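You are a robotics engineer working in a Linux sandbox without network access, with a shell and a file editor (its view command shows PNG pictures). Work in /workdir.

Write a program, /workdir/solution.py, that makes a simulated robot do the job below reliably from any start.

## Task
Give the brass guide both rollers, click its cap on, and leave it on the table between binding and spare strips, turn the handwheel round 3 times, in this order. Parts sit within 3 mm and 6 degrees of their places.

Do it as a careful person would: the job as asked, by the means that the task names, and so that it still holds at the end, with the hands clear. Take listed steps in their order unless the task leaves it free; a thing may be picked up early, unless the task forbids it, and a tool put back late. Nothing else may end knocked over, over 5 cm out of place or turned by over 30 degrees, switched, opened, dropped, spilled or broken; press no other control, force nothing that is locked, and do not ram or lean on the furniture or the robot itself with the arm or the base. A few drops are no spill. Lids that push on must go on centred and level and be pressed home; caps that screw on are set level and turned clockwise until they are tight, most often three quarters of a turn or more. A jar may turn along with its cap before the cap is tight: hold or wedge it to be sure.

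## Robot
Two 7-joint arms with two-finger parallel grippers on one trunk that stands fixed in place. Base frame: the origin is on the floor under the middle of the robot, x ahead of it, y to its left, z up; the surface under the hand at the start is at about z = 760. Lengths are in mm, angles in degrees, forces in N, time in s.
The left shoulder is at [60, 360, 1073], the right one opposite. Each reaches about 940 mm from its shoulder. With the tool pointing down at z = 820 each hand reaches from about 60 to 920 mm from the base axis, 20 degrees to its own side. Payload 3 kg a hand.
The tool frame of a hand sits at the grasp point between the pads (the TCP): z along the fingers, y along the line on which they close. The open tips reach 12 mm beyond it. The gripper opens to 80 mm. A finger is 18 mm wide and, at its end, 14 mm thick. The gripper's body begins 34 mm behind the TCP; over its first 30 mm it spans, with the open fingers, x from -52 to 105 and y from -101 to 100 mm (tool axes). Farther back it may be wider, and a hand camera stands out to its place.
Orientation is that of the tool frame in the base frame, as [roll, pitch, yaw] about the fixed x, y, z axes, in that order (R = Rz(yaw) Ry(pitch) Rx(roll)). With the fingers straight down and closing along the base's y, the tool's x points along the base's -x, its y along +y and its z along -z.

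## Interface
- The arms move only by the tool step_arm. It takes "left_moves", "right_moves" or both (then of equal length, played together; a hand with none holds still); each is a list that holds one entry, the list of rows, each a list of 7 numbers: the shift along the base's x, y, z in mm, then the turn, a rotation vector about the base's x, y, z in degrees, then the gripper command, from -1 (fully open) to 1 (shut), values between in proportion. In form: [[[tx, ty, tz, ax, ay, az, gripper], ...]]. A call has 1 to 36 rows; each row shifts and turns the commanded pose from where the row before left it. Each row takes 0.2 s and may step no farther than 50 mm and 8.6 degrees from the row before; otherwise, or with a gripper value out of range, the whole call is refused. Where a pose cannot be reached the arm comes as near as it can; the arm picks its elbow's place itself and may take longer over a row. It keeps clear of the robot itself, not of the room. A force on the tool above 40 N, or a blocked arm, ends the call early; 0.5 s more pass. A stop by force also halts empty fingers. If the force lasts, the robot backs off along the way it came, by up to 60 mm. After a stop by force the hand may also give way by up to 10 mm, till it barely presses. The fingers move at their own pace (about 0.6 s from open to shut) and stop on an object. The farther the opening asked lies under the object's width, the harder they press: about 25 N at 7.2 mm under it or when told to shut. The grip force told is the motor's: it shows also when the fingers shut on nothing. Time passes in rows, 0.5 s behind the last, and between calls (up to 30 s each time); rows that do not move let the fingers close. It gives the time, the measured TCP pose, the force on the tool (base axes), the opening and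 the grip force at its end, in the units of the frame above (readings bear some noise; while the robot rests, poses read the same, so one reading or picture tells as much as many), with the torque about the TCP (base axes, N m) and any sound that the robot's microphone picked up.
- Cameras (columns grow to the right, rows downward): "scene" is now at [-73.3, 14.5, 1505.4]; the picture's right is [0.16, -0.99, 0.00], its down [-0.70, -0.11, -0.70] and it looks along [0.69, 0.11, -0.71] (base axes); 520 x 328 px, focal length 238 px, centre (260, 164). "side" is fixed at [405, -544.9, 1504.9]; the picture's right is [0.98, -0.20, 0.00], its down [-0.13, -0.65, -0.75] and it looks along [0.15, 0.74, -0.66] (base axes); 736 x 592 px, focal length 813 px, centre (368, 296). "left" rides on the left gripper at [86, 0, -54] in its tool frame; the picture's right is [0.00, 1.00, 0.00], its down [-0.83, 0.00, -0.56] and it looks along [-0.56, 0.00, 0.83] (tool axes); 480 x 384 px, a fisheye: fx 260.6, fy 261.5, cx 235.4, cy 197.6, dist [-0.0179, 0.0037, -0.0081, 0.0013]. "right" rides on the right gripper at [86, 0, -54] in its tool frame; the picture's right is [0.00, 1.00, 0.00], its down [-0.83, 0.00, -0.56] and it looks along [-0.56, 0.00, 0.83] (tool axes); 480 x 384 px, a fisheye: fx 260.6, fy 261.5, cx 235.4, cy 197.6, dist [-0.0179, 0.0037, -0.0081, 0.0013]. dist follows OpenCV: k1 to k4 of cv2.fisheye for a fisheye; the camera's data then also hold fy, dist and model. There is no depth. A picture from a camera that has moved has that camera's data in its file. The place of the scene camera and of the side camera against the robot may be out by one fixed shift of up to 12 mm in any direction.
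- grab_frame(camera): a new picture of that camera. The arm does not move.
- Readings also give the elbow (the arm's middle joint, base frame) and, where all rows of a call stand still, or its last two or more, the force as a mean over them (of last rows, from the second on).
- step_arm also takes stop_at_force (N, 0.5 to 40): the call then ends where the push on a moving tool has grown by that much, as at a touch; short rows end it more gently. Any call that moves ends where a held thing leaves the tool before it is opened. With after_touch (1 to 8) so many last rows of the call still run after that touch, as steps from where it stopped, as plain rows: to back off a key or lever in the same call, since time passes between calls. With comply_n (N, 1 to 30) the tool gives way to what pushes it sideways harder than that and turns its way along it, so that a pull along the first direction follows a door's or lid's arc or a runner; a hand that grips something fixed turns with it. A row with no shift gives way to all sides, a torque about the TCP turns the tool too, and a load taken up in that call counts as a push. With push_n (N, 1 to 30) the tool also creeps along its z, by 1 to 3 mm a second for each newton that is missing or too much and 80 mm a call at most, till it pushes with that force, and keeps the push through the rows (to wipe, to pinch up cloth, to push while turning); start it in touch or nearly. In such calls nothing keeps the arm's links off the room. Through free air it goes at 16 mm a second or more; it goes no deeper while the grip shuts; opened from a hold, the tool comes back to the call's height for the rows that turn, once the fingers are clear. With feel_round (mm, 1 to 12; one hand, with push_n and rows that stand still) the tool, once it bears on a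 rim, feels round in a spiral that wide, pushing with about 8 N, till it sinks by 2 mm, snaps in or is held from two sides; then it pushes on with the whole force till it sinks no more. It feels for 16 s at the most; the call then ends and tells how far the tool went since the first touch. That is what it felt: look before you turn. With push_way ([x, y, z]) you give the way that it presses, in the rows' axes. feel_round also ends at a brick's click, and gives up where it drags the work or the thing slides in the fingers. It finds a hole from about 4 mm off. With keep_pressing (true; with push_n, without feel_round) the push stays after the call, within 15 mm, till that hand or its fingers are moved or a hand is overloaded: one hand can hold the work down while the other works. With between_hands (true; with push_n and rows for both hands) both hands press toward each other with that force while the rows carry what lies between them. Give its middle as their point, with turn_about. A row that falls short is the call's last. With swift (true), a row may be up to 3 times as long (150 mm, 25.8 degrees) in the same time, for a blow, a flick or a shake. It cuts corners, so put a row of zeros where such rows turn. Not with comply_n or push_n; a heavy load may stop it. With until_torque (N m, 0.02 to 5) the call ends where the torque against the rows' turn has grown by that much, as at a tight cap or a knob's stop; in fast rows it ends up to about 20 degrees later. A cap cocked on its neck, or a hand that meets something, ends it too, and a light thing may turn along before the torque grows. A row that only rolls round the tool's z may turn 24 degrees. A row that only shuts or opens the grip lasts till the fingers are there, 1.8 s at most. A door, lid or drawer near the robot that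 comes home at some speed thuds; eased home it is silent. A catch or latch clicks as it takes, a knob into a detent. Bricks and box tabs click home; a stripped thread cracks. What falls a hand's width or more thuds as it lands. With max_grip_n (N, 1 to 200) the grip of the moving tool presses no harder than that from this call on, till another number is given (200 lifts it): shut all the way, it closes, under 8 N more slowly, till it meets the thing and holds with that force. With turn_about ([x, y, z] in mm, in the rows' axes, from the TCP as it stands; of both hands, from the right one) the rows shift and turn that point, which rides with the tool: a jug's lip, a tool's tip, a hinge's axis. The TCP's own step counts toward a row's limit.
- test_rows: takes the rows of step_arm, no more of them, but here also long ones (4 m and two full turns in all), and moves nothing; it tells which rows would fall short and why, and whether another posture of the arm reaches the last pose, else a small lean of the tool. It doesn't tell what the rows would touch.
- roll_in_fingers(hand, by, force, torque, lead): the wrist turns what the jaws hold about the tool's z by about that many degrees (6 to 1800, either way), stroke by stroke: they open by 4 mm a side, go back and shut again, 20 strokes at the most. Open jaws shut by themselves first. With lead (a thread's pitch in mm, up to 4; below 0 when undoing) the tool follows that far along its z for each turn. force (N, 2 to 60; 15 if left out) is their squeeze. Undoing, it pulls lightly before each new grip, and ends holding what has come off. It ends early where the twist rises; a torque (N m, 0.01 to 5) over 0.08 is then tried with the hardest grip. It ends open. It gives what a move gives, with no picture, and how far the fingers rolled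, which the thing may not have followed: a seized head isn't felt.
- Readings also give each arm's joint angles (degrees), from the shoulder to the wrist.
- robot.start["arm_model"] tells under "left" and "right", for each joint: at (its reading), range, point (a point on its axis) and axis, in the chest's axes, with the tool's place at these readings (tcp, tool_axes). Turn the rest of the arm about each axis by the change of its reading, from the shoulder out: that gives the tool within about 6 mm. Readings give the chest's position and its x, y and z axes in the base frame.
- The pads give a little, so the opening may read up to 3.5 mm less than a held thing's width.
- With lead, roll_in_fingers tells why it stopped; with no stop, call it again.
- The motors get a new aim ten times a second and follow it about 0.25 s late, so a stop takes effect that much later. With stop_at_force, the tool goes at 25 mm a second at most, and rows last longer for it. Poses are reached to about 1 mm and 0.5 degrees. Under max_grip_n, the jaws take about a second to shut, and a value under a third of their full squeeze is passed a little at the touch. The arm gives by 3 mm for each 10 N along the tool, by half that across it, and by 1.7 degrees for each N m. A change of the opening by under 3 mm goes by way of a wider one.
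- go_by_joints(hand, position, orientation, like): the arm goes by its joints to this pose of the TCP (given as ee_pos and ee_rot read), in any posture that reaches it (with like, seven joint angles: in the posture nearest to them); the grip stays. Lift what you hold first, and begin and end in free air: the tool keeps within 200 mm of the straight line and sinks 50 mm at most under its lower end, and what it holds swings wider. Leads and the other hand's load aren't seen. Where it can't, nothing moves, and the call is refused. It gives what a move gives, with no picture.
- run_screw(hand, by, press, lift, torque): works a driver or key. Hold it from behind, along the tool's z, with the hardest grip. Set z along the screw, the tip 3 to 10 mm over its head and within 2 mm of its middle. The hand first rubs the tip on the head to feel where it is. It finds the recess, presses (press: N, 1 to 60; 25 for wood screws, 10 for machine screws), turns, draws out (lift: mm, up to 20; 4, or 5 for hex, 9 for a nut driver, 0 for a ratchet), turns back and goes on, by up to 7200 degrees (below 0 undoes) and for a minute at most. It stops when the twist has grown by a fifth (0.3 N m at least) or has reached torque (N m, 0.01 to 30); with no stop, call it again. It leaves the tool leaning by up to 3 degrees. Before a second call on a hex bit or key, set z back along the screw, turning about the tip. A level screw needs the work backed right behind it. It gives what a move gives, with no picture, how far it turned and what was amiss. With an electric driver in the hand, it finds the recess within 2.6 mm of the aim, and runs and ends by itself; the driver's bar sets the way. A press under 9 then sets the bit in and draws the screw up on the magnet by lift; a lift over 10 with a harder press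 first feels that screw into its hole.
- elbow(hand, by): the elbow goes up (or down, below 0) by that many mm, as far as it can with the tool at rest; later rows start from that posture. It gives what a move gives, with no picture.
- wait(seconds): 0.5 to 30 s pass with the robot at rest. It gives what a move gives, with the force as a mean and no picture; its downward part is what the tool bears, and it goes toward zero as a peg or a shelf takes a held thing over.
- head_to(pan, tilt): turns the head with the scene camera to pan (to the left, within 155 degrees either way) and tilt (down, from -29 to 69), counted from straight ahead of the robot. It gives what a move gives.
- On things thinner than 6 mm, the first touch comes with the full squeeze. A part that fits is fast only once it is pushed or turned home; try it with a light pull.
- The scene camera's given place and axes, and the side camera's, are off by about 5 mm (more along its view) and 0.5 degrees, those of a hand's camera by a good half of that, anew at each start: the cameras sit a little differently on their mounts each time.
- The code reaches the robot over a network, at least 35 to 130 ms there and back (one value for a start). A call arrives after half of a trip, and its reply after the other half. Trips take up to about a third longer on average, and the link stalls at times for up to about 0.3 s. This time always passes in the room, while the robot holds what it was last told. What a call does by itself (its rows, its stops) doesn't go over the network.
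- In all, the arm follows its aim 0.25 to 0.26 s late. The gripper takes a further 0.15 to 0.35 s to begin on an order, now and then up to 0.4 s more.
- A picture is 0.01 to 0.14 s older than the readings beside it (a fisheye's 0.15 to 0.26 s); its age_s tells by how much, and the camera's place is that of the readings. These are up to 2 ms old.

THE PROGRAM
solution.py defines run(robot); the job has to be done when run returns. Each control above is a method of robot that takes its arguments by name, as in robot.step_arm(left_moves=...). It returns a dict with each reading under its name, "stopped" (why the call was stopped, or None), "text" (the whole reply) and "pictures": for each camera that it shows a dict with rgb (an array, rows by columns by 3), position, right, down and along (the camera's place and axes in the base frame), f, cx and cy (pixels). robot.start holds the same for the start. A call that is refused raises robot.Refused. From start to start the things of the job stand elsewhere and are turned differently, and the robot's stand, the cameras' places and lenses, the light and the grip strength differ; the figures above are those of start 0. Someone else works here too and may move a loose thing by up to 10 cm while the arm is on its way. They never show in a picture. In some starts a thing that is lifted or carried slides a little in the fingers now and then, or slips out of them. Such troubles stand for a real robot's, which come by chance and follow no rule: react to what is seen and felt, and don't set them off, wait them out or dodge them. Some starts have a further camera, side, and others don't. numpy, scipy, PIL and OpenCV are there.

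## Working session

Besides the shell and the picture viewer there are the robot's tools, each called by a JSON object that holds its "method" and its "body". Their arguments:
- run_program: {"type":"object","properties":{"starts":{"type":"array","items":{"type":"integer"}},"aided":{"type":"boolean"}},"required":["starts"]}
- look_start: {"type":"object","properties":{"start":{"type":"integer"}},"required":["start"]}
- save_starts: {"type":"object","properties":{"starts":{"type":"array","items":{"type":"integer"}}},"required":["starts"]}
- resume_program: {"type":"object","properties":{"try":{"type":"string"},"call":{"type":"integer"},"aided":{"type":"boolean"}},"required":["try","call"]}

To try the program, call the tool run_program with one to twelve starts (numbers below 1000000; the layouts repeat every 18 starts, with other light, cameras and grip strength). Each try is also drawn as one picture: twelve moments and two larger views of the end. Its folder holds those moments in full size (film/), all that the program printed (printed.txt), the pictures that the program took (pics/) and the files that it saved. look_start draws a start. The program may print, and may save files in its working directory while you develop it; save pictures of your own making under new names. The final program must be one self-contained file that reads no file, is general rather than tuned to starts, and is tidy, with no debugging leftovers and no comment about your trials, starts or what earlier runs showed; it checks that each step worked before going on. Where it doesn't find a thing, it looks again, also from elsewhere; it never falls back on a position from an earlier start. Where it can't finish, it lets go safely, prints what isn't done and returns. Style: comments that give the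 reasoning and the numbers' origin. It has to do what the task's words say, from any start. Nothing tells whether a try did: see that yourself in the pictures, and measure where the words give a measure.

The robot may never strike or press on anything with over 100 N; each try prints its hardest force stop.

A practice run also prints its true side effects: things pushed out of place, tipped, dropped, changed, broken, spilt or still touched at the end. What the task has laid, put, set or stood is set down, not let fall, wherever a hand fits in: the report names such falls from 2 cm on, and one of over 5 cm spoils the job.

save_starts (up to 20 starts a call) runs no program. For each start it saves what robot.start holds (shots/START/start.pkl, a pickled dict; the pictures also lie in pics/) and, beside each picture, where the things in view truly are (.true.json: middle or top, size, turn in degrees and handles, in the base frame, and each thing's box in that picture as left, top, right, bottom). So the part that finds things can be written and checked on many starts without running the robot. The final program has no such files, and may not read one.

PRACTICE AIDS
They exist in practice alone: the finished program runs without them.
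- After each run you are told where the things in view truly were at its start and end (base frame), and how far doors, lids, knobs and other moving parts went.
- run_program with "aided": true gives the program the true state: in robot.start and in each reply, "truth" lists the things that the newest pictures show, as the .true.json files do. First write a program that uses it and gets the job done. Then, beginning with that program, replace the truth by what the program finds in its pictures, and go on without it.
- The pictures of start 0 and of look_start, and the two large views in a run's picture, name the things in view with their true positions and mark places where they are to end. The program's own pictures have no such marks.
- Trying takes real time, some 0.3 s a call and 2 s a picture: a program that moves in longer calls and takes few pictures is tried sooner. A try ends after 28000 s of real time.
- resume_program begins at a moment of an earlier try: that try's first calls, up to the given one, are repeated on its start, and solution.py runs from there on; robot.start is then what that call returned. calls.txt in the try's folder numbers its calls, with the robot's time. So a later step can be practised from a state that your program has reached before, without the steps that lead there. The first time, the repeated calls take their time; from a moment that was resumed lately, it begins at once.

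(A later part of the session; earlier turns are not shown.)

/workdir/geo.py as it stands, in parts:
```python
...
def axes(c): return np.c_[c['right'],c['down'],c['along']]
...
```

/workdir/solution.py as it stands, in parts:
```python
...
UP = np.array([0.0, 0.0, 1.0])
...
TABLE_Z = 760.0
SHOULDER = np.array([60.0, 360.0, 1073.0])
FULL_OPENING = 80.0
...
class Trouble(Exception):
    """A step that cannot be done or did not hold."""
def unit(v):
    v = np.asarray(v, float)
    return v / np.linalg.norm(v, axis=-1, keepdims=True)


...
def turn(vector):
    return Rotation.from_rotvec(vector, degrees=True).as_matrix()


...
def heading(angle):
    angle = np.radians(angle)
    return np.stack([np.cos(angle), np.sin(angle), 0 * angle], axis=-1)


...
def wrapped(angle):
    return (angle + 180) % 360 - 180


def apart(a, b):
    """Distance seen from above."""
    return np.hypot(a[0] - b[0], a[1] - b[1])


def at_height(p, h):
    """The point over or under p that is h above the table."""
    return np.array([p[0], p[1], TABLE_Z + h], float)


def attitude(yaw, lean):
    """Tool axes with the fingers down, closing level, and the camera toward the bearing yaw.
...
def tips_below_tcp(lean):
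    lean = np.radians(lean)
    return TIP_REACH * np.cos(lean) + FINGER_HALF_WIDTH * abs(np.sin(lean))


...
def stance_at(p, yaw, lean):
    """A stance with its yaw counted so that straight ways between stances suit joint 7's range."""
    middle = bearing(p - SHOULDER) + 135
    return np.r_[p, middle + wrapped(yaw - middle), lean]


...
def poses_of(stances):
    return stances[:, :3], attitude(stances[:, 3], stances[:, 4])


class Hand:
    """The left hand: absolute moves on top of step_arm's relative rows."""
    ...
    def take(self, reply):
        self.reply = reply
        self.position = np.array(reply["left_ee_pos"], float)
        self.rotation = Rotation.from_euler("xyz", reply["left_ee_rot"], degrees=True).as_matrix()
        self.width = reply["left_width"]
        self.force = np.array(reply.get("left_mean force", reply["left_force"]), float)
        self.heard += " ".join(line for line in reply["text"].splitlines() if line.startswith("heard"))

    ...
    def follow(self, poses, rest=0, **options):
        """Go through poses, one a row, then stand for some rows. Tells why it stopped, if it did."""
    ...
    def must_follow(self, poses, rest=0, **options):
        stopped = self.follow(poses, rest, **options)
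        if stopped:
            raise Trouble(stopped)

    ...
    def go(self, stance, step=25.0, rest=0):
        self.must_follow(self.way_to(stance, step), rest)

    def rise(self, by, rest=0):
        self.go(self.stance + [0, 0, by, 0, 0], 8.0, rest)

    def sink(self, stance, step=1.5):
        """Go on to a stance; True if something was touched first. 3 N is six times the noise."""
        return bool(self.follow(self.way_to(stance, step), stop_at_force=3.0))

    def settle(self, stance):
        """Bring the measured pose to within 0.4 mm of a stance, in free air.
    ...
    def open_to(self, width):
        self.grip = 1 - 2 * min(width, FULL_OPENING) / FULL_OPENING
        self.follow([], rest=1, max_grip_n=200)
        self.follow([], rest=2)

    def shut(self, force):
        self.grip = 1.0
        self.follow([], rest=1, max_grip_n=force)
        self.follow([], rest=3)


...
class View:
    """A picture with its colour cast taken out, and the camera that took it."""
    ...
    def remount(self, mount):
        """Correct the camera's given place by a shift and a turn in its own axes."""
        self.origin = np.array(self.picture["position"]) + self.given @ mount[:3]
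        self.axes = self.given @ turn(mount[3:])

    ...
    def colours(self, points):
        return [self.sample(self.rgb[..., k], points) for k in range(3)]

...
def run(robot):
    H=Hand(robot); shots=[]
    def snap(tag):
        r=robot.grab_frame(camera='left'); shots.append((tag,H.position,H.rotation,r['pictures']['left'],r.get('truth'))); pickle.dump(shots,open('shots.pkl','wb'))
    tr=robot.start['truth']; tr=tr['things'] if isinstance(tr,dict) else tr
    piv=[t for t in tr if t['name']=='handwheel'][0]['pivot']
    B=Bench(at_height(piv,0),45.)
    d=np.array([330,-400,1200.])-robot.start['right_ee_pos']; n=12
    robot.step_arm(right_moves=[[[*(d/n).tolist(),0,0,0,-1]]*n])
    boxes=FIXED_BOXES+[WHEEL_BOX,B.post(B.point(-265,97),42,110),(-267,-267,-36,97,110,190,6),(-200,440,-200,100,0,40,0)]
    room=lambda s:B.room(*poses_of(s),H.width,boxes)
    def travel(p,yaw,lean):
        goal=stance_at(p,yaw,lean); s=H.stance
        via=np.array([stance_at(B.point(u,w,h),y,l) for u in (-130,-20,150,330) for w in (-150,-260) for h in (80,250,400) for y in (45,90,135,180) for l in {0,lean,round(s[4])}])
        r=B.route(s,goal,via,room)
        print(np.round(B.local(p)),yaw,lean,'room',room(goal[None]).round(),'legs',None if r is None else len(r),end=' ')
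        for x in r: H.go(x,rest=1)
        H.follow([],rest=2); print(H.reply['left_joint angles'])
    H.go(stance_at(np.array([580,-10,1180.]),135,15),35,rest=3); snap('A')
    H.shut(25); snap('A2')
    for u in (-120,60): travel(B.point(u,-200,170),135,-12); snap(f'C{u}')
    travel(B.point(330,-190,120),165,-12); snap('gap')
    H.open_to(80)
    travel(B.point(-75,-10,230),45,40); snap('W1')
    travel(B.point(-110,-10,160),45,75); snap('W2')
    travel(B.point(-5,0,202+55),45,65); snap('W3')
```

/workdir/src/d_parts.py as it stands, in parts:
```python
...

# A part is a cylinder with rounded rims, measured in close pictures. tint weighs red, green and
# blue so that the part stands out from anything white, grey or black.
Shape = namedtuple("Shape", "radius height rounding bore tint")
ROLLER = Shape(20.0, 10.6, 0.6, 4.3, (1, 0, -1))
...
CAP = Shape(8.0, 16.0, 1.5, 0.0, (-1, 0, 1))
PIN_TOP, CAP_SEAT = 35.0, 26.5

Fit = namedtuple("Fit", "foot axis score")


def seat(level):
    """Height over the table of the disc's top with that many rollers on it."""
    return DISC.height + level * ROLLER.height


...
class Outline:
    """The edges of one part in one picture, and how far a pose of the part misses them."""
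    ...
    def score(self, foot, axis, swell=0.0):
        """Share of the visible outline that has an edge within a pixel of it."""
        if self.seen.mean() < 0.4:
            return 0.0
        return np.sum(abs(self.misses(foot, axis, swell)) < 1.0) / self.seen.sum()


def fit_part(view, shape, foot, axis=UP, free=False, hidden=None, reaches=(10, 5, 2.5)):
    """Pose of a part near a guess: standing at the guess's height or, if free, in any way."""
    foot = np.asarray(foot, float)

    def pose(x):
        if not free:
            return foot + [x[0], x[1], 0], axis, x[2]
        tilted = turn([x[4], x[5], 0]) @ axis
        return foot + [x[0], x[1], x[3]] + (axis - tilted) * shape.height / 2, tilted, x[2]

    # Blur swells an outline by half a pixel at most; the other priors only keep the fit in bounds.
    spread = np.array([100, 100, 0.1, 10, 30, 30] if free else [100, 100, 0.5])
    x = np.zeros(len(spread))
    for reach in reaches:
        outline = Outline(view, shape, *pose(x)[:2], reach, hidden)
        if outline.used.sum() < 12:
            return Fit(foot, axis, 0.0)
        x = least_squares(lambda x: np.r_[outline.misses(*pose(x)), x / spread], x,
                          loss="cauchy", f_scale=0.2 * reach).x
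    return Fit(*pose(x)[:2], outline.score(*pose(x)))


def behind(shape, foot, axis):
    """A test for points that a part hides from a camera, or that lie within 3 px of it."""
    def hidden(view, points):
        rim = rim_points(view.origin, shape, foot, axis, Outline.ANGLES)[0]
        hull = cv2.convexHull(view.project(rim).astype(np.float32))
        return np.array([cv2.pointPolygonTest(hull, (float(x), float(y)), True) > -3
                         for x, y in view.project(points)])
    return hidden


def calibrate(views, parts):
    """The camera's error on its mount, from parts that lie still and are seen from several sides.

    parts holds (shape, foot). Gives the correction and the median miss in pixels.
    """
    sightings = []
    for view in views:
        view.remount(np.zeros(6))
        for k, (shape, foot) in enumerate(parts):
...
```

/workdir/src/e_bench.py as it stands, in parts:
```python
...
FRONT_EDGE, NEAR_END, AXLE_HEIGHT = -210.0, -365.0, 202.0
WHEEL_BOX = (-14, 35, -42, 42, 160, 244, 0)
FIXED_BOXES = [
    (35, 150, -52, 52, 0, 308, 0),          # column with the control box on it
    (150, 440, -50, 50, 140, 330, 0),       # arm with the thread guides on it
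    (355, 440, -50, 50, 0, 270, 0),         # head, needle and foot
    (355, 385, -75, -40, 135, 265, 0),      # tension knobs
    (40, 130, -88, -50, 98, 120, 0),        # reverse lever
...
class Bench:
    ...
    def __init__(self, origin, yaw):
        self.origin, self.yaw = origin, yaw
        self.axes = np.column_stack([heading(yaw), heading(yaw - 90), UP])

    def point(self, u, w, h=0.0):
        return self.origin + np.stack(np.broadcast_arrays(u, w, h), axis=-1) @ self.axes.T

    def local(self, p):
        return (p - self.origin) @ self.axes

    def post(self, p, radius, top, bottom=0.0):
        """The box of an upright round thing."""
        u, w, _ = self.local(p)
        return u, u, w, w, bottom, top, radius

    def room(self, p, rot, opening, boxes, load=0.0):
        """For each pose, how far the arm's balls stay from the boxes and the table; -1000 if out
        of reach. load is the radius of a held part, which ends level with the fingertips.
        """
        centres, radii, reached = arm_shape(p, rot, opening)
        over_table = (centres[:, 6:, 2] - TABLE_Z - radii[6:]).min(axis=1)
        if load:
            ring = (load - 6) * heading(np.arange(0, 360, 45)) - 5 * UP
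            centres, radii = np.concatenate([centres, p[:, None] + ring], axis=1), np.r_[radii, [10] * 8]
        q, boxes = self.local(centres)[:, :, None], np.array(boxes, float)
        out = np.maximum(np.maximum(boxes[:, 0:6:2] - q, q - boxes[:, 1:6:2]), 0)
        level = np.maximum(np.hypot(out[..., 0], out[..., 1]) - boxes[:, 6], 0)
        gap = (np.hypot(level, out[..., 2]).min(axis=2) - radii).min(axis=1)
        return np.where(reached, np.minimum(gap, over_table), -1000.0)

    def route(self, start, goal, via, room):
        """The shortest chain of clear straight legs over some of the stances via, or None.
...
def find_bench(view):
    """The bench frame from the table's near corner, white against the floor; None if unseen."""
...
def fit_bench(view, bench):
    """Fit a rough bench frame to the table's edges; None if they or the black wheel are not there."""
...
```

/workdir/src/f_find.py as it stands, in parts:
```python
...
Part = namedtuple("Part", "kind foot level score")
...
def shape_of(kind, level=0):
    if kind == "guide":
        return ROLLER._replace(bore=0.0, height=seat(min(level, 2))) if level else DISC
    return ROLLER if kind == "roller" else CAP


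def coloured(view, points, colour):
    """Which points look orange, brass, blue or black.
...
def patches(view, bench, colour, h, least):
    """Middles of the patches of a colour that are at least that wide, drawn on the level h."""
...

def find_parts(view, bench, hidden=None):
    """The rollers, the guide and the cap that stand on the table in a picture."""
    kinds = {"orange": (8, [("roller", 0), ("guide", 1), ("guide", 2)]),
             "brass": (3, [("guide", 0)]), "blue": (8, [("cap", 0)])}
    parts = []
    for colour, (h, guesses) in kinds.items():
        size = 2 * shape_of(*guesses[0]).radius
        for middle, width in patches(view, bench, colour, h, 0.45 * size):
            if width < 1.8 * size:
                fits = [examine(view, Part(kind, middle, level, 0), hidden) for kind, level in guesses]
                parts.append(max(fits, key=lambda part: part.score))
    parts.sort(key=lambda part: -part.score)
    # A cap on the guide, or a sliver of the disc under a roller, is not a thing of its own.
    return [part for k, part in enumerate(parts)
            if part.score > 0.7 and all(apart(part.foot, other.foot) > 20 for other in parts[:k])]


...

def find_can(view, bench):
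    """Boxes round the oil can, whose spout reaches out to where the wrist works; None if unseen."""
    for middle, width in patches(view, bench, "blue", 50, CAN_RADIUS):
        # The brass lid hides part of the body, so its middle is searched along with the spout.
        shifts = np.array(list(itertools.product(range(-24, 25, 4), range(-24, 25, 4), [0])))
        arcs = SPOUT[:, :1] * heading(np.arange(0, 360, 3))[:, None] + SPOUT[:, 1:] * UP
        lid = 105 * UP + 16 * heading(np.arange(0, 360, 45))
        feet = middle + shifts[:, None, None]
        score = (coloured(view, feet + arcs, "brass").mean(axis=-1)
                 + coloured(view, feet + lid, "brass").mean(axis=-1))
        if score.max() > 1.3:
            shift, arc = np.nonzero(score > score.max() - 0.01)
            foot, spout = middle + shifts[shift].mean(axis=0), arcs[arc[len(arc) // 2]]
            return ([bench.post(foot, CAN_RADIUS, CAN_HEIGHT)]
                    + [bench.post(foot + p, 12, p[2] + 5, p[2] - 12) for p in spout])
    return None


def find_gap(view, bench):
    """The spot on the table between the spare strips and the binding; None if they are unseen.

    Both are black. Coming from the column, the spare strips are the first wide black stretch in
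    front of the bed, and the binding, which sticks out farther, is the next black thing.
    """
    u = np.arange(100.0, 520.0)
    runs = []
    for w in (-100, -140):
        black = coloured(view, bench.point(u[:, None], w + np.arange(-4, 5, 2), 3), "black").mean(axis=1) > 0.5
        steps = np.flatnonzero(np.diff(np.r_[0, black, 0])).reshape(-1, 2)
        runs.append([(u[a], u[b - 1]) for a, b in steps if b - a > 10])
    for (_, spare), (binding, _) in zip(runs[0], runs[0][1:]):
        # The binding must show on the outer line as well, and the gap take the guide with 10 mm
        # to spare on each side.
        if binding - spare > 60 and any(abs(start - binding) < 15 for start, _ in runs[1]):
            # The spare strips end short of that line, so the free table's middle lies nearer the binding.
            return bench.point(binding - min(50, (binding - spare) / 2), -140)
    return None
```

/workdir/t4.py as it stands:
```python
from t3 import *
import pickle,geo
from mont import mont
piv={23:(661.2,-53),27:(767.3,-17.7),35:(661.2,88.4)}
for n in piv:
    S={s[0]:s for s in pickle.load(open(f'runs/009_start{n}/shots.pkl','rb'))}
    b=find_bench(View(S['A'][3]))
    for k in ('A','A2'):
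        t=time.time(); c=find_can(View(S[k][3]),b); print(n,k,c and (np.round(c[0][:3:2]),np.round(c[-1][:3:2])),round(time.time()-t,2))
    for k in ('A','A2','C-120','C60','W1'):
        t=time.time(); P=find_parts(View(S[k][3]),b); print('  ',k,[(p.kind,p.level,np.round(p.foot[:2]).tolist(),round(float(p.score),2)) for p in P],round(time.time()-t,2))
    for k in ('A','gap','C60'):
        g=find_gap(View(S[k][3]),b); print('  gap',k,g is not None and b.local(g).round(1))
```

View /workdir/v/a.png

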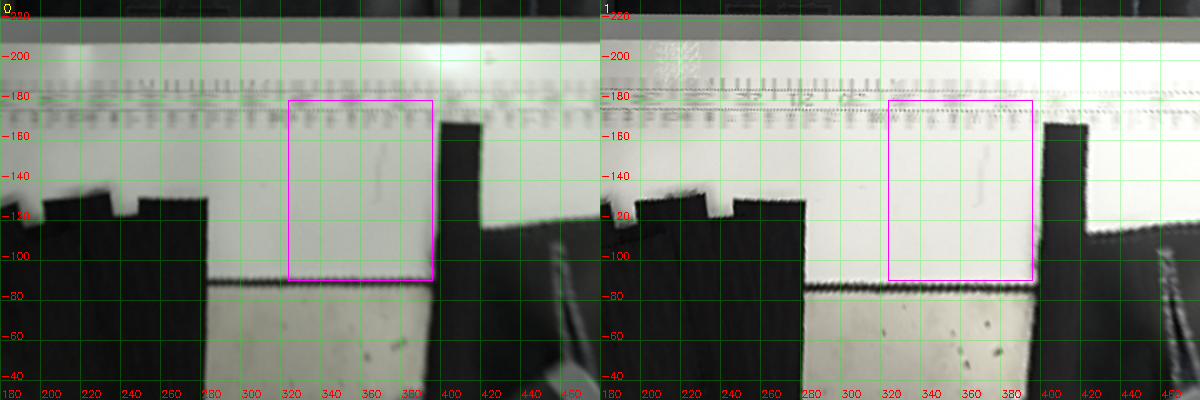

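```bash
cd /workdir; python3 - <<'EOF'
s=open('src/d_parts.py').read()
a=s.index('def fit_part('); b=s.index('def behind(')
s=s[:a]+'''def fit_part(view, shape, foot, axis=UP, slack=STANDING, hidden=None, reaches=(10, 5, 2.5)):
    """Pose of a part near a guess. slack is how far it may be off: level, in height and in tilt."""
    def pose(x):
        tilted = turn([x[3], x[4], 0]) @ axis
        return foot + x[:3] + (axis - tilted) * shape.height / 2, tilted, x[5]

    # Blur swells an outline by half a pixel at most; left free, that would pass for nearness.
    spread = np.array([slack[0], slack[0], slack[1], slack[2], slack[2], 0.5 if slack == STANDING else 0.1])
    free = np.eye(6)[spread > 0]
    x = np.zeros(len(free))
    for reach in reaches:
        outline = Outline(view, shape, *pose(x @ free)[:2], reach, hidden)
        if outline.used.sum() < 12:
            return Fit(foot, axis, 0.0)
        x = least_squares(lambda x: np.r_[outline.misses(*pose(x @ free)), x / spread[spread > 0]], x,
                          loss="cauchy", f_scale=0.2 * reach).x
    return Fit(*pose(x @ free)[:2], outline.score(*pose(x @ free)))


'''+s[b:]
a=s.index('def calibrate(')
s=s[:a]+'''def calibrate(sightings):
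    """The camera's error on its mount, from parts that lie still and are seen from several sides.

    sightings holds (number of the part, view, shape, foot), from uncorrected views. Gives the
    correction and the worst outline's median miss in pixels.
    """
    outlines = [(k, Outline(view, shape, foot, UP, 2.5)) for k, view, shape, foot in sightings]
    feet = {k: foot for k, _, _, foot in sightings}
    slots = {k: 7 + 2 * n for n, k in enumerate(feet)}
    # Stated errors: about 3 mm and 0.3 degrees. An edge is good to 0.3 px, but the 50 edges of
    # one outline err together, so the priors weigh as if each were good to 1.5 px.
    spread = np.r_[[3] * 3, [0.3] * 3, 0.5, [100] * 2 * len(feet)] / 1.5

    def misses(x):
        for _, outline in outlines:
            outline.view.remount(x[:6])
        return [outline.misses(feet[k] + [x[slots[k]], x[slots[k] + 1], 0], UP, x[6])
                for k, outline in outlines]

    x = np.zeros(len(spread))
    for loss in ("soft_l1", "cauchy"):
        x = least_squares(lambda x: np.concatenate(misses(x) + [x / spread]), x, loss=loss,
                          f_scale=0.5, ftol=1e-5).x
    return x[:6], max(np.median(abs(m)) for m in misses(x))


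'''
s=s.replace('''Fit = namedtuple("Fit", "foot axis score")
''','''Fit = namedtuple("Fit", "foot axis score")
STANDING, HELD = (100, 0, 0), (100, 10, 30)
''').replace("PIN_TOP, CAP_SEAT","WHEEL = Shape(40.0, 25.0, 2.0, 0.0, (-1, 0, 0))\nPIN_TOP, CAP_SEAT")
open('src/d_parts.py','w').write(s)

s=open('src/e_bench.py').read()
s=s.replace('''    def room(self, p, rot''','''    def gaps(self, points, boxes):
        """Distance of each point from the nearest box."""
        q, boxes = self.local(points)[..., None, :], np.array(boxes, float)
        out = np.maximum(np.maximum(boxes[:, 0:6:2] - q, q - boxes[:, 1:6:2]), 0)
        level = np.maximum(np.hypot(out[..., 0], out[..., 1]) - boxes[:, 6], 0)
        return np.hypot(level, out[..., 2]).min(axis=-1)

    def in_sight(self, view, p):
        """Whether a point lies on the table with nothing tall between it and the camera."""
        u, w, _ = self.local(p)
        ray = p + np.linspace(0, 1, 60)[:, None] * (view.origin - p)
        return u > NEAR_END + 8 and FRONT_EDGE + 8 < w < 150 and self.gaps(ray, self.tall).min() > 0

    def room(self, p, rot''')
s=s.replace('''        q, boxes = self.local(centres)[:, :, None], np.array(boxes, float)
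        out = np.maximum(np.maximum(boxes[:, 0:6:2] - q, q - boxes[:, 1:6:2]), 0)
        level = np.maximum(np.hypot(out[..., 0], out[..., 1]) - boxes[:, 6], 0)
        gap = (np.hypot(level, out[..., 2]).min(axis=2) - radii).min(axis=1)
''','''        gap = (self.gaps(centres, boxes) - radii).min(axis=1)
''')
s=s.replace('''        self.axes = np.column_stack([heading(yaw), heading(yaw - 90), UP])
''','''        self.axes = np.column_stack([heading(yaw), heading(yaw - 90), UP])
        self.tall = FIXED_BOXES + [WHEEL_BOX]
''')
open('src/e_bench.py','w').write(s)

s=open('src/f_find.py').read()
a=s.index('def find_parts('); b=s.index('def find_can(')
s=s[:a]+'''def has_pin(view, foot, level):
    """Whether something crosses the orange where the pin would stand."""
    pin = foot + np.linspace(seat(level) + 6, PIN_TOP - 2, 8)[:, None] * UP
    return coloured(view, pin, "orange").mean() < 0.3


def examine(view, part, hidden=None):
    """The part with its place refined from a picture, and how well it fits there."""
    fit = fit_part(view, shape_of(part.kind, part.level), part.foot, hidden=hidden)
    level = part.level
    if level >= 2:
        crown = fit.foot + (CAP_SEAT + CAP.height - 3) * UP + 4 * heading(np.arange(0, 360, 30))
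        level = 3 if hidden is None and coloured(view, crown, "blue").mean() > 0.5 else 2
    return Part(part.kind, fit.foot, level, fit.score)


def find_parts(view, bench, hidden=None):
    """The rollers, the guide and the cap that stand on the table in a slanting view."""
    parts = []
    for colour, kind in (("orange", "roller"), ("brass", "guide"), ("blue", "cap")):
        shape = shape_of(kind)
        for middle, width in patches(view, bench, colour, 0.7 * shape.height, 0.9 * shape.radius):
            if width > 3.6 * shape.radius or not bench.in_sight(view, middle + shape.height * UP):
                continue
            if hidden and hidden(view, (middle + 0.7 * shape.height * UP)[None])[0]:
                continue
            part = examine(view, Part(kind, middle, 0, 0), hidden)
            if kind == "roller":
                stack = max((examine(view, Part("guide", middle, level, 0), hidden) for level in (1, 2)),
                            key=lambda stack: stack.score)
                if stack.score > part.score - 0.1 and has_pin(view, stack.foot, min(stack.level, 2)):
                    part = stack
            parts.append(part)
    # A cap on the guide, or a sliver of the disc under a roller, is not a thing of its own.
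    kept = []
    for part in sorted(parts, key=lambda part: (-part.level, -part.score)):
        crowns = [other.foot + (CAP_SEAT + 8) * UP for other in kept if other.level == 3]
        on_guide = any(np.linalg.norm(np.cross(unit(crown - view.origin), part.foot + 8 * UP - view.origin)) < 10
                       for crown in crowns)
        if part.score > 0.75 and not on_guide and all(apart(part.foot, other.foot) > 24 for other in kept):
            kept.append(part)
    return kept


'''+s[b:]
a=s.index('    for (_, spare), (binding, _) in zip')
s=s[:a]+'''    for (_, spare), (inner, _) in zip(runs[0], runs[0][1:]):
        for binding, _ in runs[1]:
            # The gap must take the guide with 10 mm to spare on each side. The spare strips end
            # short of the outer line, so the guide keeps by the binding, a radius off it.
            if abs(binding - inner) < 15 and binding - spare > 60:
                return bench.point(binding - min(42, (binding - spare) / 2), -140)
    return None


def find_mark(view, centre, axle, near):
    """The angle, from the top toward the operator, of the white mark on the wheel's rim.

    Only the rim within 50 degrees of the angle near is searched; None if it is not there.
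    """
    angles = near + np.arange(-62, 62.1, 0.5)
    rim = centre + WHEEL.radius * turn(angles[:, None] * axle) @ UP
    # The mark runs right across the rim, which the glints on the flutes do not.
    light = np.nan_to_num(view.colours(rim[:, None] + np.linspace(-5, 5, 7)[:, None] * axle)[0]).min(axis=1)
    light = gaussian_filter1d(light, 3)
    stripe = light[24:-24] - np.maximum(light[:-48], light[48:])
    if stripe.max() < 0.25:
        return None
    bright = stripe > 0.5 * stripe.max()
    return np.average(angles[24:-24][bright], weights=stripe[bright])


'''
open('src/f_find.py','w').write(s)
EOF
cat > src/g_job.py <<'EOF'
# -------------------------------------------------------------------------------------- the job

LEANS = (0.0, -12.0, -20.0, -25.0, 15.0, 30.0)
OVER_PIN = PIN_TOP + 6.0        # height of the fingertips that passes over every part
CARRY = {"roller": 20.0, "cap": 20.0, "guide": 12.0}
OPENING = {"roller": 54.0, "cap": 30.0, "guide": 26.0}
GRIP = 25.0
TURNS = 3

# What is in the hand: its kind, its foot and axis in tool axes, and where it was taken from.
Load = namedtuple("Load", "kind foot axis source")


class Job:
    def __init__(self, robot):
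        self.robot = robot
        self.hand = Hand(robot)
        self.mount = np.zeros(6)
        self.bench = self.place = self.load = None
        self.parts, self.felt = [], []
        self.turned = 0.0

    # Moving about.

    def boxes(self, but=None):
        tops = {"roller": ROLLER.height, "cap": CAP.height}
        boxes = self.bench.tall + self.felt
        for part in self.parts:
            if part is not but:
                shape = shape_of(part.kind, part.level)
                boxes.append(self.bench.post(part.foot, shape.radius, shape.height))
                if part.kind == "guide":
                    top = CAP_SEAT + CAP.height if part.level == 3 else PIN_TOP
                    boxes.append(self.bench.post(part.foot, CAP.radius, top))
        return boxes

    def travel(self, goal, but=None):
        """Go to a stance round whatever is in the way; a load stays low and over the table."""
        start, front = self.hand.stance, self.bench.yaw + 90
        if self.load:
            rows, heights = (-170, -110, -50), {round(s[2] - TABLE_Z) for s in (start, goal)}
        else:
            rows, heights = (-250, -160, -60), (OVER_PIN + 20, 170, 300)
        via = np.array([stance_at(self.bench.point(u, w, h), front + yaw, lean)
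                        for u in (-210, -150, -90, -30, 50, 150, 250, 340) for w in rows for h in heights
                        for yaw in range(-135, 136, 45) for lean in {round(start[4]), round(goal[4])}])
        boxes, load = self.boxes(but), ROLLER.radius if self.load and self.load.kind == "roller" else 0
        legs = self.bench.route(start, goal, via,
                                lambda s: self.bench.room(*poses_of(s), self.hand.width, boxes, load))
        if legs is None:
            raise Trouble("there is no clear way for the arm")
        for leg in legs:
            self.hand.go(leg, 15.0 if self.load else 30.0, rest=2)

    def best_stance(self, foot, tips, lean, opening, but):
        """The roomiest stance over a spot with that lean, and its cost; the cost is infinite if
        none is clear at all the heights tips of the fingertips. It stands at the first of them.
        """
        turns = np.arange(-180, 180, 15.0)
        stances = np.array([[stance_at(at_height(foot, h + tips_below_tcp(lean)), self.bench.yaw + 90 + yaw, lean)
                             for yaw in turns] for h in tips])
        room = np.min([self.bench.room(*poses_of(s), opening, self.boxes(but)) for s in stances], axis=0)
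        # Room beyond 15 mm gains nothing; an upright hand with the camera to the front is the plainest.
        cost = np.where(room > 1, 0.04 * abs(turns) + 0.15 * abs(lean) - np.minimum(room, 15), np.inf)
        return stances[0, cost.argmin()], cost.min()

    def view_from(self, u, w, h, yaw, lean):
        self.travel(stance_at(self.bench.point(u, w, h), self.bench.yaw + yaw, lean))
        return self.look()

    # Looking.

    def look(self):
        return View(self.robot.grab_frame(camera="left")["pictures"]["left"], self.mount)

    def park_right_arm(self):
        """Beside its own shoulder the right hand neither blocks the left arm nor hides the table."""
        way = SHOULDER * [1, -1, 1] + [270, -40, 130] - self.robot.start["right_ee_pos"]
        rows = int(np.linalg.norm(way) // 35) + 1
        self.hand.take(self.robot.step_arm(right_moves=[[[*(way / rows).tolist(), 0, 0, 0, -1]] * rows]))

    def find_table(self):
        """Look down from 420 mm over the table, which is above all that stands on it."""
        can = None
        for x, y in ((580, -10), (540, 60), (600, 130), (500, -70), (480, 150)):
            self.hand.go(stance_at(at_height((x, y), 420), 135, 15), 35.0, rest=3)
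            view = self.look()
            bench = find_bench(view)
            can = bench and find_can(view, bench)
            if bench:
                self.bench, self.overview = bench, view
            if can:
                break
        if self.bench is None:
            raise Trouble("the sewing machine's table is not to be seen")
        self.bench.tall += can or []

    @property
    def guide(self):
        return next((part for part in self.parts if part.kind == "guide"), None)

    def loose(self, kind):
        return [part for part in self.parts if part.kind == kind]

    def all_found(self):
        guide = self.guide
        return (len(self.loose("guide")) == 1 and len(self.loose("roller")) == 2 - min(guide.level, 2)
                and len(self.loose("cap")) == (guide.level < 3))

    def survey(self):
        """Look over the table from its front until every part is accounted for."""
        self.parts = []
        for u, w, yaw in ((-60, -200, 90), (100, -200, 90), (-190, -200, 90), (300, -200, 110),
                          (-130, -130, 140), (-130, -130, 50), (30, -230, 60), (-20, -230, 130)):
            try:
                seen = find_parts(self.view_from(u, w, 170, yaw, -12), self.bench)
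            except Trouble:
                continue
            # There is one guide and one cap, so a newer sighting of them overrules an older one.
            kinds = {part.kind for part in seen} - {"roller"}
            self.parts = seen + [old for old in self.parts if old.kind not in kinds
                                 and all(apart(old.foot, new.foot) > 24 for new in seen)]
            if self.all_found():
                return
        raise Trouble("not all parts of the guide are to be seen")

    def calibrate_camera(self):
        """Look at the parts from several sides and heights, and take the camera's error from that."""
        roller = min(self.loose("roller") or self.parts,
                     key=lambda part: apart(part.foot, self.bench.point(-110, -160)))
        u, w, _ = self.bench.local(roller.foot)
        sightings = []
        for h, yaw, lean in ((150, 90, 0), (62, 30, 0), (62, 90, 0), (62, 150, 0), (62, 195, 0), (70, 90, 30)):
            try:
                view = self.view_from(u, w, h, yaw, lean)
            except Trouble:
                continue
            view.remount(np.zeros(6))
            for seen in find_parts(view, self.bench):
                sightings += [(k, view, shape_of(part.kind, part.level), seen.foot)
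                              for k, part in enumerate(self.parts)
                              if part.kind == seen.kind and apart(part.foot, seen.foot) < 20]
        if sum(self.parts[k] is roller for k, *_ in sightings) < 4:
            raise Trouble("the camera could not be checked")
        mount, miss = calibrate(sightings)
        if miss > 1.2:
            raise Trouble("the pictures for checking the camera disagree")
        self.mount = mount
        self.overview.remount(mount)
        bench = fit_bench(self.overview, self.bench)
        if bench:
            bench.tall += find_can(self.overview, bench) or self.bench.tall[len(bench.tall):]
            self.bench = bench

    def find_place(self):
        for u, w, h, yaw in ((330, -190, 120, 120), (300, -200, 170, 100), (360, -220, 150, 140)):
            place = find_gap(self.view_from(u, w, h, yaw, -12), self.bench)
            if place is not None:
                return place
        raise Trouble("the binding and the spare strips are not to be seen")

    def sight(self, part, view, hidden=None):
        """Find a part again in a close picture, also if someone has moved it, and note its place."""
        seen = examine(view, part, hidden)
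        if seen.score < 0.75:
            others = [other for other in self.parts if other is not part]
            found = [new for new in find_parts(view, self.bench, hidden)
                     if new.kind == part.kind and all(apart(new.foot, old.foot) > 15 for old in others)]
            if not found:
                raise Trouble(f"the {part.kind} is not where it was")
            seen = min(found, key=lambda new: apart(new.foot, part.foot))
        self.parts = [seen if other is part else other for other in self.parts]
        return seen

    # Handling.

    def load_pose(self):
        return self.hand.position + self.hand.rotation @ self.load.foot, self.hand.rotation @ self.load.axis

    def check_load(self, view):
        """Measure how the load sits in the fingers now. Gives a test for what it hides."""
        shape = shape_of(self.load.kind, 2)
        fit = fit_part(view, shape, *self.load_pose(), HELD)
        if self.hand.width < 8 or fit.score < 0.5:
            raise Trouble(f"the {self.load.kind} is no longer in the fingers as it was taken")
        self.fitted = fit
        return behind(shape, fit.foot, fit.axis)

    def pick(self, part, goal, goal_tips, goal_part):
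        """Take a part off the table, with a lean of the hand that will also do at the goal.

        The guide is taken by its cap. The fingertips feel for what the gripped piece stands on.
        """
        floor, opening = seat(2) if part.kind == "guide" else 0.0, OPENING[part.kind]
        hover = max(OVER_PIN, floor + CAP.height + 10)
        self.hand.open_to(opening)
        for _ in range(5):
            plans = [(self.best_stance(part.foot, (hover, floor + 1), lean, opening, part),
                      self.best_stance(goal, goal_tips, lean, opening, goal_part)[1]) for lean in LEANS]
            (stance, cost), later = min(plans, key=lambda plan: plan[0][1] + plan[1])
            if not np.isfinite(cost + later):
                raise Trouble(f"the hand has no room at the {part.kind}")
            self.travel(stance, part)
            part = self.sight(part, self.look())
            if apart(part.foot, stance) > 10:
                continue
            tips = TABLE_Z + floor + tips_below_tcp(stance[4])
            stance[:3] = *part.foot[:2], tips + (ROLLER if part.kind == "roller" else CAP).height + 7
            self.hand.settle(stance)
            part = self.sight(part, self.look())
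            if apart(part.foot, stance) < 2:
                break
            self.hand.rise(hover + TABLE_Z + tips_below_tcp(stance[4]) - stance[2])
        else:
            raise Trouble(f"the {part.kind} keeps moving")
        stance[:3] = *part.foot[:2], tips - 5
        self.hand.sink(stance)
        if self.hand.position[2] > tips + 3.5:
            sides = self.hand.rotation[:, 1] * (opening / 2 + 7)
            self.felt += [self.bench.post(part.foot + side, 3, self.hand.position[2] - tips + floor)
                          for side in (sides, -sides)]
            raise Trouble(f"something lies under the fingers beside the {part.kind}")
        stance[2] = self.hand.position[2] + (1.0 if part.kind == "roller" else 2.0)
        self.hand.go(stance, rest=2)
        self.hand.shut(GRIP)
        wanted = 2 * (ROLLER if part.kind == "roller" else CAP).radius
        if not wanted - 4 < self.hand.width < wanted + 1.5:
            raise Trouble(f"the fingers missed the {part.kind}")
        # Shutting centres the part between the pads.
        foot = (part.foot - self.hand.position) @ self.hand.rotation * [1, 0, 1]
        self.load = Load(part.kind, foot, UP @ self.hand.rotation, part.foot)
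        self.parts = [other for other in self.parts if other is not part]
        self.check_load(self.look())
        self.hand.rise(CARRY[part.kind], rest=2)
        self.check_load(self.look())

    def stance_for_load(self, stance, foot):
        """The stance with that yaw and lean that has the load's foot at a point."""
        return np.r_[foot - attitude(*stance[3:]) @ self.load.foot, stance[3:]]

    def let_go(self):
        self.hand.open_to(OPENING[self.load.kind])
        self.load = None
        self.hand.rise(CAP.height + 12, rest=2)

    def put_on_pin(self):
        """Thread the held roller or cap on the guide's pin and press it home."""
        kind, guide = self.load.kind, self.guide
        home = CAP_SEAT if kind == "cap" else seat(guide.level)
        for _ in range(5):
            stance, cost = self.best_stance(guide.foot, (OVER_PIN, home), self.hand.stance[4], OPENING[kind], guide)
            if not np.isfinite(cost):
                raise Trouble("the hand has no room at the guide")
            self.travel(self.stance_for_load(stance, guide.foot + (OVER_PIN + 4) * UP))
            view = self.look()
            guide = self.sight(guide, view, self.check_load(view))
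            if apart(guide.foot, stance) > 10:
                continue
            self.hand.settle(self.stance_for_load(stance, guide.foot + OVER_PIN * UP))
            view = self.look()
            guide = self.sight(guide, view, self.check_load(view))
            if apart(guide.foot, self.load_pose()[0]) < 1.0:
                break
        else:
            raise Trouble(f"the {kind} could not be brought over the pin")
        self.hand.sink(self.stance_for_load(stance, guide.foot + (home - 1) * UP), step=1.0)
        self.hand.heard = ""
        if kind == "cap" or self.load_pose()[0][2] - TABLE_Z > home + 1:
            self.hand.follow([], rest=2, push_n=20 if kind == "cap" else 8, feel_round=2, push_way=[0, 0, -1])
        if self.load_pose()[0][2] - TABLE_Z > home + 2.5:
            raise Trouble(f"the {kind} did not go down the pin")
        self.let_go()
        seated = guide._replace(level=guide.level + 1)
        self.parts = [seated if other is guide else other for other in self.parts]
        if self.sight(seated, self.look()).level != seated.level:
            raise Trouble(f"the {kind} is not on the guide")

    def put_down(self, spot):
        """Stand the load on the table, by touch."""
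        kind = self.load.kind
        tips = seat(2) if kind == "guide" else 0.0
        stance, cost = self.best_stance(spot, (tips + CARRY[kind], tips + 1, tips + 30), self.hand.stance[4],
                                        OPENING[kind], None)
        if not np.isfinite(cost):
            raise Trouble(f"the hand has no room to put the {kind} down")
        self.travel(self.stance_for_load(stance, spot + CARRY[kind] * UP))
        self.check_load(self.look())
        if not self.hand.sink(self.stance_for_load(stance, spot - 4 * UP), step=1.0):
            raise Trouble(f"the {kind} did not meet the table")
        self.let_go()
        self.parts.append(Part(kind, spot, 3 if kind == "guide" else 0, 0))
        self.sight(self.parts[-1], self.look())

    def recover(self):
        """Empty the hand without dropping anything, and lift it clear of the parts."""
        if self.load and self.hand.width > 8:
            try:
                if self.load.kind != "guide":
                    self.hand.rise(max(0.0, OVER_PIN - (self.load_pose()[0][2] - TABLE_Z)))
                    self.travel(self.stance_for_load(self.hand.stance, self.load.source + CARRY[self.load.kind] * UP))
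            except Trouble:
                pass
            self.hand.sink(self.stance_for_load(self.hand.stance, at_height(self.load_pose()[0], -4)))
        if self.hand.grip > 0.9:
            self.hand.open_to(self.hand.width + 14)
        self.load, self.parts = None, []
        self.hand.rise(max(0.0, TABLE_Z + OVER_PIN + 25 - self.hand.stance[2]))

    def guide_is_placed(self):
        return self.guide.level == 3 and self.place is not None and apart(self.guide.foot, self.place) < 10

    def build_and_place(self):
        """Do whichever step is next by what lies on the table, and look anew after any trouble."""
        setbacks = 0
        while True:
            try:
                if not self.all_found():
                    self.survey()
                guide = self.guide
                if not self.mount.any():
                    self.calibrate_camera()
                    self.survey()
                elif guide.level < 3:
                    part = min(self.loose("roller" if guide.level < 2 else "cap"),
                               key=lambda part: apart(part.foot, guide.foot))
                    self.pick(part, guide.foot, (OVER_PIN, seat(guide.level)), guide)
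                    self.put_on_pin()
                elif self.place is None:
                    self.place = self.find_place()
                elif not self.guide_is_placed():
                    self.pick(guide, self.place, (seat(2), seat(2) + 30), guide)
                    self.put_down(self.place)
                else:
                    return
            except Trouble as trouble:
                setbacks += 1
                print(f"Setback: {trouble}.")
                self.recover()
                if setbacks == 12:
                    raise

    # The handwheel.

    def measure_wheel(self):
        """The middle of the wheel's rim, and the angle of its mark."""
        axle = -self.bench.axes[:, 0]
        for u, w, h, lean in ((-75, -10, 230, 40), (-70, -35, 240, 45), (-60, 10, 260, 40)):
            view = self.view_from(u, w, h, 0, lean)
            fit = fit_part(view, WHEEL, self.bench.point(11, 0, AXLE_HEIGHT), axle, (4, 2, 0))
            centre = fit.foot + axle * WHEEL.height / 2
            self.fitted = fit
            if fit.score > 0.4:
                return centre, find_mark(view, centre, axle, 0)
        raise Trouble("the handwheel is not to be seen")

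    def turn_wheel(self):
        """Turn the wheel in strokes, top toward the operator as the machine runs.

        The wheel is as wide as the jaws open, so they pinch it along a chord, 25 mm off its axle,
        with the fingers 25 degrees off the axle's line to keep the wrist off the oil can.
        """
        self.hand.open_to(FULL_OPENING)
        centre, first_mark = self.measure_wheel()
        axle, upright = -self.bench.axes[:, 0], attitude(self.bench.yaw, 65.0)

        def poses(angles, off):
            angles, off = np.broadcast_arrays(np.atleast_1d(angles), off)
            spin = turn(angles[:, None] * axle)
            return centre + 3.5 * axle + off[:, None] * (spin @ UP), spin @ upright

        def arc(start, end, off):
            return zip(*poses(np.linspace(start, end, int(abs(end - start) // 6) + 2), off))

        def read_mark(angle):
            mark = find_mark(self.look(), centre, axle, angle)
            if mark is not None and first_mark is not None:
                self.turned += wrapped(mark - first_mark - self.turned)
            self.mark = mark
            return mark is not None

        boxes = [box for box in self.boxes() if box != WHEEL_BOX]
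        angles = np.arange(0.0, 131.0, 5.0)
        clear = np.min([self.bench.room(*poses(angles, off), FULL_OPENING, boxes) for off in (25, 55)], axis=0) > 0
        longest = angles[np.argmin(np.r_[clear, False]) - 1]
        if not clear[:10].all():
            raise Trouble("the hand has no room at the handwheel")
        self.travel(stance_at(poses(0.0, 70)[0][0], self.bench.yaw, 65.0))
        self.hand.must_follow(zip(*poses(0.0, [62, 55])), rest=2)
        for _ in range(40):
            left = 360 * TURNS + 8 - self.turned
            if left < 5:
                return
            stroke = left / np.ceil(left / longest)
            self.hand.follow(zip(*poses(0.0, np.arange(52, 24, -3))), rest=1, stop_at_force=5)
            self.hand.shut(15)
            gripped = self.hand.width > 60
            if gripped and not self.hand.follow(arc(0.0, stroke, 25), rest=1):
                self.turned += stroke
            self.hand.open_to(FULL_OPENING)
            self.hand.must_follow(zip(*poses(stroke, [35, 45, 55])), rest=2)
            read_mark(stroke)
            self.hand.must_follow(arc(stroke, 0.0, 55), rest=2)
            read_mark(0.0)
        raise Trouble("the handwheel does not follow the hand")


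def run(robot):
    job = Job(robot)
    try:
        job.park_right_arm()
        job.find_table()
        job.build_and_place()
        job.turn_wheel()
        job.hand.rise(40)
        job.view_from(-60, -200, 300, 90, 0)
        print("Done.")
    except Trouble as trouble:
        print(f"Not done: {trouble}.")
EOF
cat > dev.py <<'EOF'


# ---- dev tail
import pickle,time,functools
SH=[]; LOG=open('log.txt','w')
def L(*a):
    LOG.write(' '.join(str(x) for x in a)+'\n'); LOG.flush()
np.set_printoptions(precision=2,suppress=True,linewidth=200)
def _wrap(cls,name,after):
    f=getattr(cls,name)
    @functools.wraps(f)
    def g(self,*a,**k):
        try: r=f(self,*a,**k)
        except Trouble as e:
            L('  !!',name,e); raise
        after(self,r,*a,**k); return r
    setattr(cls,name,g)
def _look(j,v):
    import sys
    who=[sys._getframe(k).f_code.co_name for k in range(2,6)]; who=[w for w in who if w not in('g','view_from')][0]
    SH.append(dict(tag=who,p=j.hand.position,rot=j.hand.rotation,pic=v.picture,mount=j.mount.copy(),load=j.load and tuple(j.load),width=j.hand.width,bench=j.bench and (j.bench.origin,j.bench.yaw,j.bench.tall),t=j.hand.reply['t']))
    L(f' pic{len(SH)-1}',who,'t',j.hand.reply['t'])
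_wrap(Job,'look',_look)
def P(p): return f'{p.kind}{p.level}{p.foot[:2]}s{p.score:.2f}'
_wrap(Job,'survey',lambda j,r:L('survey',*map(P,j.parts)))
_wrap(Job,'sight',lambda j,r,p,*a:L('  sight',P(r),'moved',(r.foot-p.foot)[:2]))
_wrap(Job,'find_table',lambda j,r:L('table',j.bench.origin,j.bench.yaw,len(j.bench.tall)))
_wrap(Job,'calibrate_camera',lambda j,r:L('mount',j.mount,j.bench.origin,j.bench.yaw,np.array(j.bench.tall[-1])))
_wrap(Job,'find_place',lambda j,r:L('place',r,j.bench.local(r)))
_wrap(Job,'measure_wheel',lambda j,r:L('wheel',r,j.fitted.score))
def _cl(j,r,v):
    f=j.fitted; R=j.hand.rotation; p=(f.foot-j.hand.position)@R
    L('  load',j.load.kind,'off',p-j.load.foot,'tilt',np.degrees(np.cross(j.load.axis,f.axis@R)),f's{f.score:.2f}','w',j.hand.width,'F',j.hand.force)
_wrap(Job,'check_load',_cl)
_wrap(Job,'travel',lambda j,r,g,*a:L(' travel',j.bench.local(g[:3]).round(),g[3:],np.round(j.hand.reply['left_joint angles'])))
_wrap(Hand,'settle',lambda h,r,s:L('  settle',h.position-s[:3]))
_wrap(Hand,'sink',lambda h,r,s,**k:L('  sink',r,h.position-s[:3],'z',h.position[2],h.force))
_wrap(Hand,'shut',lambda h,r,f:L('  shut',h.width,h.force))
def _fo(h,r,*a,**k):
    x=[l for l in h.reply['text'].splitlines() if l.startswith(('heard','the left tool'))]
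    if (r and 'as much as was asked' not in r) or x: L('  follow',(r or '')[:110],x,h.position,h.force,h.width)
_wrap(Hand,'follow',_fo)
_fm=find_mark
def find_mark(*a):
    r=_fm(*a); L('  mark',a[3],r); return r
_cal=calibrate
def calibrate(s):
    t=time.process_time(); r=_cal(s); L('  calib',len(s),r,time.process_time()-t); return r
_run=run
def run(robot):
    try: _run(robot)
    finally: pickle.dump(SH,open('shots.pkl','wb'))
EOF
cat src/*.py dev.py > solution.py; python3 -c "import ast;ast.parse(open('solution.py').read())"; sed -i 's/    b=find_bench(View(S\[.A.\]\[3\]))/    b=find_bench(View(S["A"][3])); b.tall+=find_can(View(S["A"][3]),b)/' t4.py; python3 t4.py
```

```text
23 A (array([-268.,   90.]), array([-281.,  -31.])) 0.23
23 A2 (array([-266.,   88.]), array([-298.,  -30.])) 0.22
   A [('roller', 0, [496.0, 12.0], 1.0), ('roller', 0, [542.0, -110.0], 1.0), ('guide', 0, [540.0, 62.0], 1.0), ('cap', 0, [620.0, -68.0], 1.0)] 1.02
   A2 [('roller', 0, [496.0, 12.0], 1.0), ('roller', 0, [541.0, -110.0], 1.0), ('guide', 0, [540.0, 62.0], 1.0), ('cap', 0, [620.0, -68.0], 1.0)] 1.0
   C-120 [('cap', 0, [620.0, -67.0], 1.0), ('guide', 0, [541.0, 63.0], 0.95), ('roller', 0, [543.0, -109.0], 0.93), ('roller', 0, [497.0, 13.0], 0.9)] 1.46
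   C60 [('guide', 1, [542.0, -107.0], 0.95), ('cap', 0, [621.0, -68.0], 1.0), ('guide', 0, [541.0, 62.0], 0.95), ('roller', 0, [497.0, 13.0], 0.95)] 1.24
   W1 [('roller', 0, [543.0, -110.0], 1.0), ('guide', 0, [542.0, 63.0], 1.0), ('roller', 0, [497.0, 14.0], 0.82)] 0.97
  gap A False
  gap gap [ 356. -140.    0.]
  gap C60 False
27 A (array([-270.,   85.]), array([-282.,  -36.])) 0.21
27 A2 (array([-269.,   86.]), array([-281.,  -35.])) 0.21
   A [('roller', 0, [598.0, 39.0], 1.0), ('roller', 0, [557.0, -12.0], 1.0), ('guide', 0, [720.0, 133.0], 1.0), ('cap', 0, [616.0, -54.0], 1.0)] 0.92
   A2 [('roller', 0, [557.0, -12.0], 1.0), ('roller', 0, [597.0, 39.0], 1.0), ('guide', 0, [720.0, 133.0], 1.0), ('cap', 0, [616.0, -54.0], 1.0)] 0.86
   C-120 [('cap', 0, [616.0, -53.0], 1.0), ('guide', 0, [719.0, 132.0], 0.95), ('roller', 0, [558.0, -12.0], 0.95), ('roller', 0, [598.0, 38.0], 0.93)] 1.44
   C60 [('roller', 0, [559.0, -11.0], 0.98), ('cap', 0, [617.0, -52.0], 0.98), ('roller', 0, [600.0, 39.0], 0.97), ('guide', 0, [720.0, 133.0], 0.95)] 1.18
   W1 [('guide', 0, [726.0, 141.0], 1.0), ('roller', 0, [603.0, 46.0], 0.9)] 0.82
  gap A False
  gap gap [ 353. -140.    0.]
  gap C60 False
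35 A (array([-266.,   92.]), array([-292.,  -27.])) 0.2
35 A2 (array([-266.,   92.]), array([-292.,  -27.])) 0.2
   A [('roller', 0, [450.0, 118.0], 1.0), ('roller', 0, [524.0, 169.0], 1.0), ('guide', 0, [606.0, 244.0], 1.0), ('cap', 0, [485.0, 49.0], 1.0)] 0.83
   A2 [('roller', 0, [451.0, 118.0], 1.0), ('roller', 0, [524.0, 169.0], 1.0), ('guide', 0, [606.0, 244.0], 1.0), ('cap', 0, [485.0, 49.0], 1.0)] 0.89
   C-120 [('cap', 0, [487.0, 48.0], 1.0), ('guide', 0, [609.0, 244.0], 0.98), ('roller', 0, [452.0, 117.0], 0.95), ('roller', 0, [526.0, 168.0], 0.93)] 1.21
   C60 [('roller', 0, [449.0, 116.0], 1.0), ('cap', 0, [484.0, 46.0], 1.0), ('guide', 0, [605.0, 243.0], 0.95), ('roller', 0, [523.0, 166.0], 0.95)] 0.92
   W1 [('guide', 0, [607.0, 247.0], 1.0), ('cap', 0, [486.0, 49.0], 1.0), ('roller', 0, [524.0, 170.0], 0.88)] 0.73
  gap A False
  gap gap [ 358. -140.    0.]
  gap C60 False
```

{"method": "run_program", "body": {"starts": [0]}}

```text
start 0: the program ran to its end; ended at 577 s after 337 calls; force stops 0; side effects: none; picture: runs/010_start0/film.png
truly, at the start (base frame, mm): table between binding and spare strips top [856.0, 332.0, 760.0], turned -135.0 degrees; brass guide middle [643.0, 113.0, 777.0], turned -159.0 degrees; guide roller middle [549.0, 57.0, 765.0], turned -114.0 degrees; guide roller middle [497.0, 6.0, 765.0], turned -121.0 degrees; guide cap middle [618.0, -73.0, 768.0], turned -143.0 degrees; handwheel middle [698.0, -16.0, 962.0], turned to 0.0 degrees (shut 0.0, open 360.0); bobbin winder latch middle [752.0, 1.0, 1020.0], turned to -35.0 degrees (shut -35.0, open 10.0); speed dial middle [710.0, 53.0, 1037.0], turned to 0.0 degrees (shut -90.0, open 90.0); bobbin winder spindle middle [771.0, 28.0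, 1014.0], turned to 0.0 degrees (shut 0.0, open 360.0); counter reset button middle [740.0, 75.0, 1025.0], slid to -0.0 (shut 0.0, open 3.0); red thread cone middle [760.0, -286.0, 890.0], turned -135.0 degrees; stitch length dial middle [713.0, 86.0, 928.0], turned to -15.0 degrees (shut -105.0, open 105.0); needle lamp switch middle [836.0, 129.0, 1015.0], turned to -40.0 degrees (shut -40.0, open 40.0); oil can middle [551.0, -254.0, 853.0], turned -35.0 degrees; reverse lever middle [709.0, 87.0, 868.0], turned to -0.0 degrees (shut 0.0, open 25.0); empty bobbin middle [659.0, -122.0, 768.0], turned -135.0 degrees
truly, at the end (base frame, mm): brass guide middle [648.0, 118.0, 777.0], turned -155.0 degrees; guide roller middle [648.0, 119.0, 769.0], turned -170.0 degrees; guide roller middle [648.0, 119.0, 780.0], turned -80.0 degrees; guide cap middle [648.0, 118.0, 795.0], turned 171.0 degrees; handwheel middle [698.0, -16.0, 962.0], turned to 0.0 degrees (shut 0.0, open 360.0); reverse lever middle [709.0, 87.0, 868.0], turned to -0.0 degrees (shut 0.0, open 25.0); stitch length dial middle [713.0, 86.0, 928.0], turned to -15.0 degrees (shut -105.0, open 105.0); white tailor's chalk middle [600.0, 11.0, 763.0], turned -115.0 degrees; binding strip middle [822.0, 149.0, 763.0]; binding strip middle [825.0, 133.0, 763.0]; binding strip middle [840.0, 153.0, 763.0]; binding strip middle [845.0, 152.0, 766.0]; binding strip middle [840.0, 170.0, 762.0]; white bobbin middle [684.0, -91.0, 768.0], turned -135.0 degrees; power switch middle [486.0, 58.0, 682.0], turned to 40.0 degrees (shut -40.0, open 40.0); binding strip middle [858.0, 174.0, 762.0]
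truly, parts that move: handwheel turns from 0 (shut) to 360 (open) degrees: 0 at the start, 0 to 0 on the way, 0 at the end; bobbin winder latch turns from -35 (shut) to 10 (open) degrees: -35 at the start, -35 to -35 on the way, -35 at the end; speed dial turns from -90 (shut) to 90 (open) degrees: 0 at the start, 0 to 0 on the way, 0 at the end; bobbin winder spindle turns from 0 (shut) to 360 (open) degrees: 0 at the start, 0 to 0 on the way, 0 at the end; counter reset button slides from 0 (shut) to 3 (open) mm: -0 at the start, -0 to -0 on the way, -0 at the end; stitch length dial turns from -105 (shut) to 105 (open) degrees: -15 at the start, -15 to -15 on the way, -15 at the end; needle lamp switch turns from -40 (shut) to 40 (open) degrees: -40 at the start, -40 to -40 on the way, -40 at the end; reverse lever turns from 0 (shut) to 25 (open) degrees: -0 at the start, -0 to -0 on the way, -0 at the end
Setback: the guide is no longer in the fingers as it was taken.
Setback: the guide is no longer in the fingers as it was taken.
Setback: the guide is no longer in the fingers as it was taken.
Setback: the guide is no longer in the fingers as it was taken.
Setback: the guide is no longer in the fingers as it was taken.
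Setback: the guide is no longer in the fingers as it was taken.
Setback: the guide is no longer in the fingers as it was taken.
Setback: the guide is no longer in the fingers as it was taken.
Setback: the guide is no longer in the fingers as it was taken.
Setback: the guide is no longer in the fingers as it was taken.
Setback: the guide is no longer in the fingers as it was taken.
Setback: the guide is no longer in the fingers as it was taken.
Not done: the guide is no longer in the fingers as it was taken.
```

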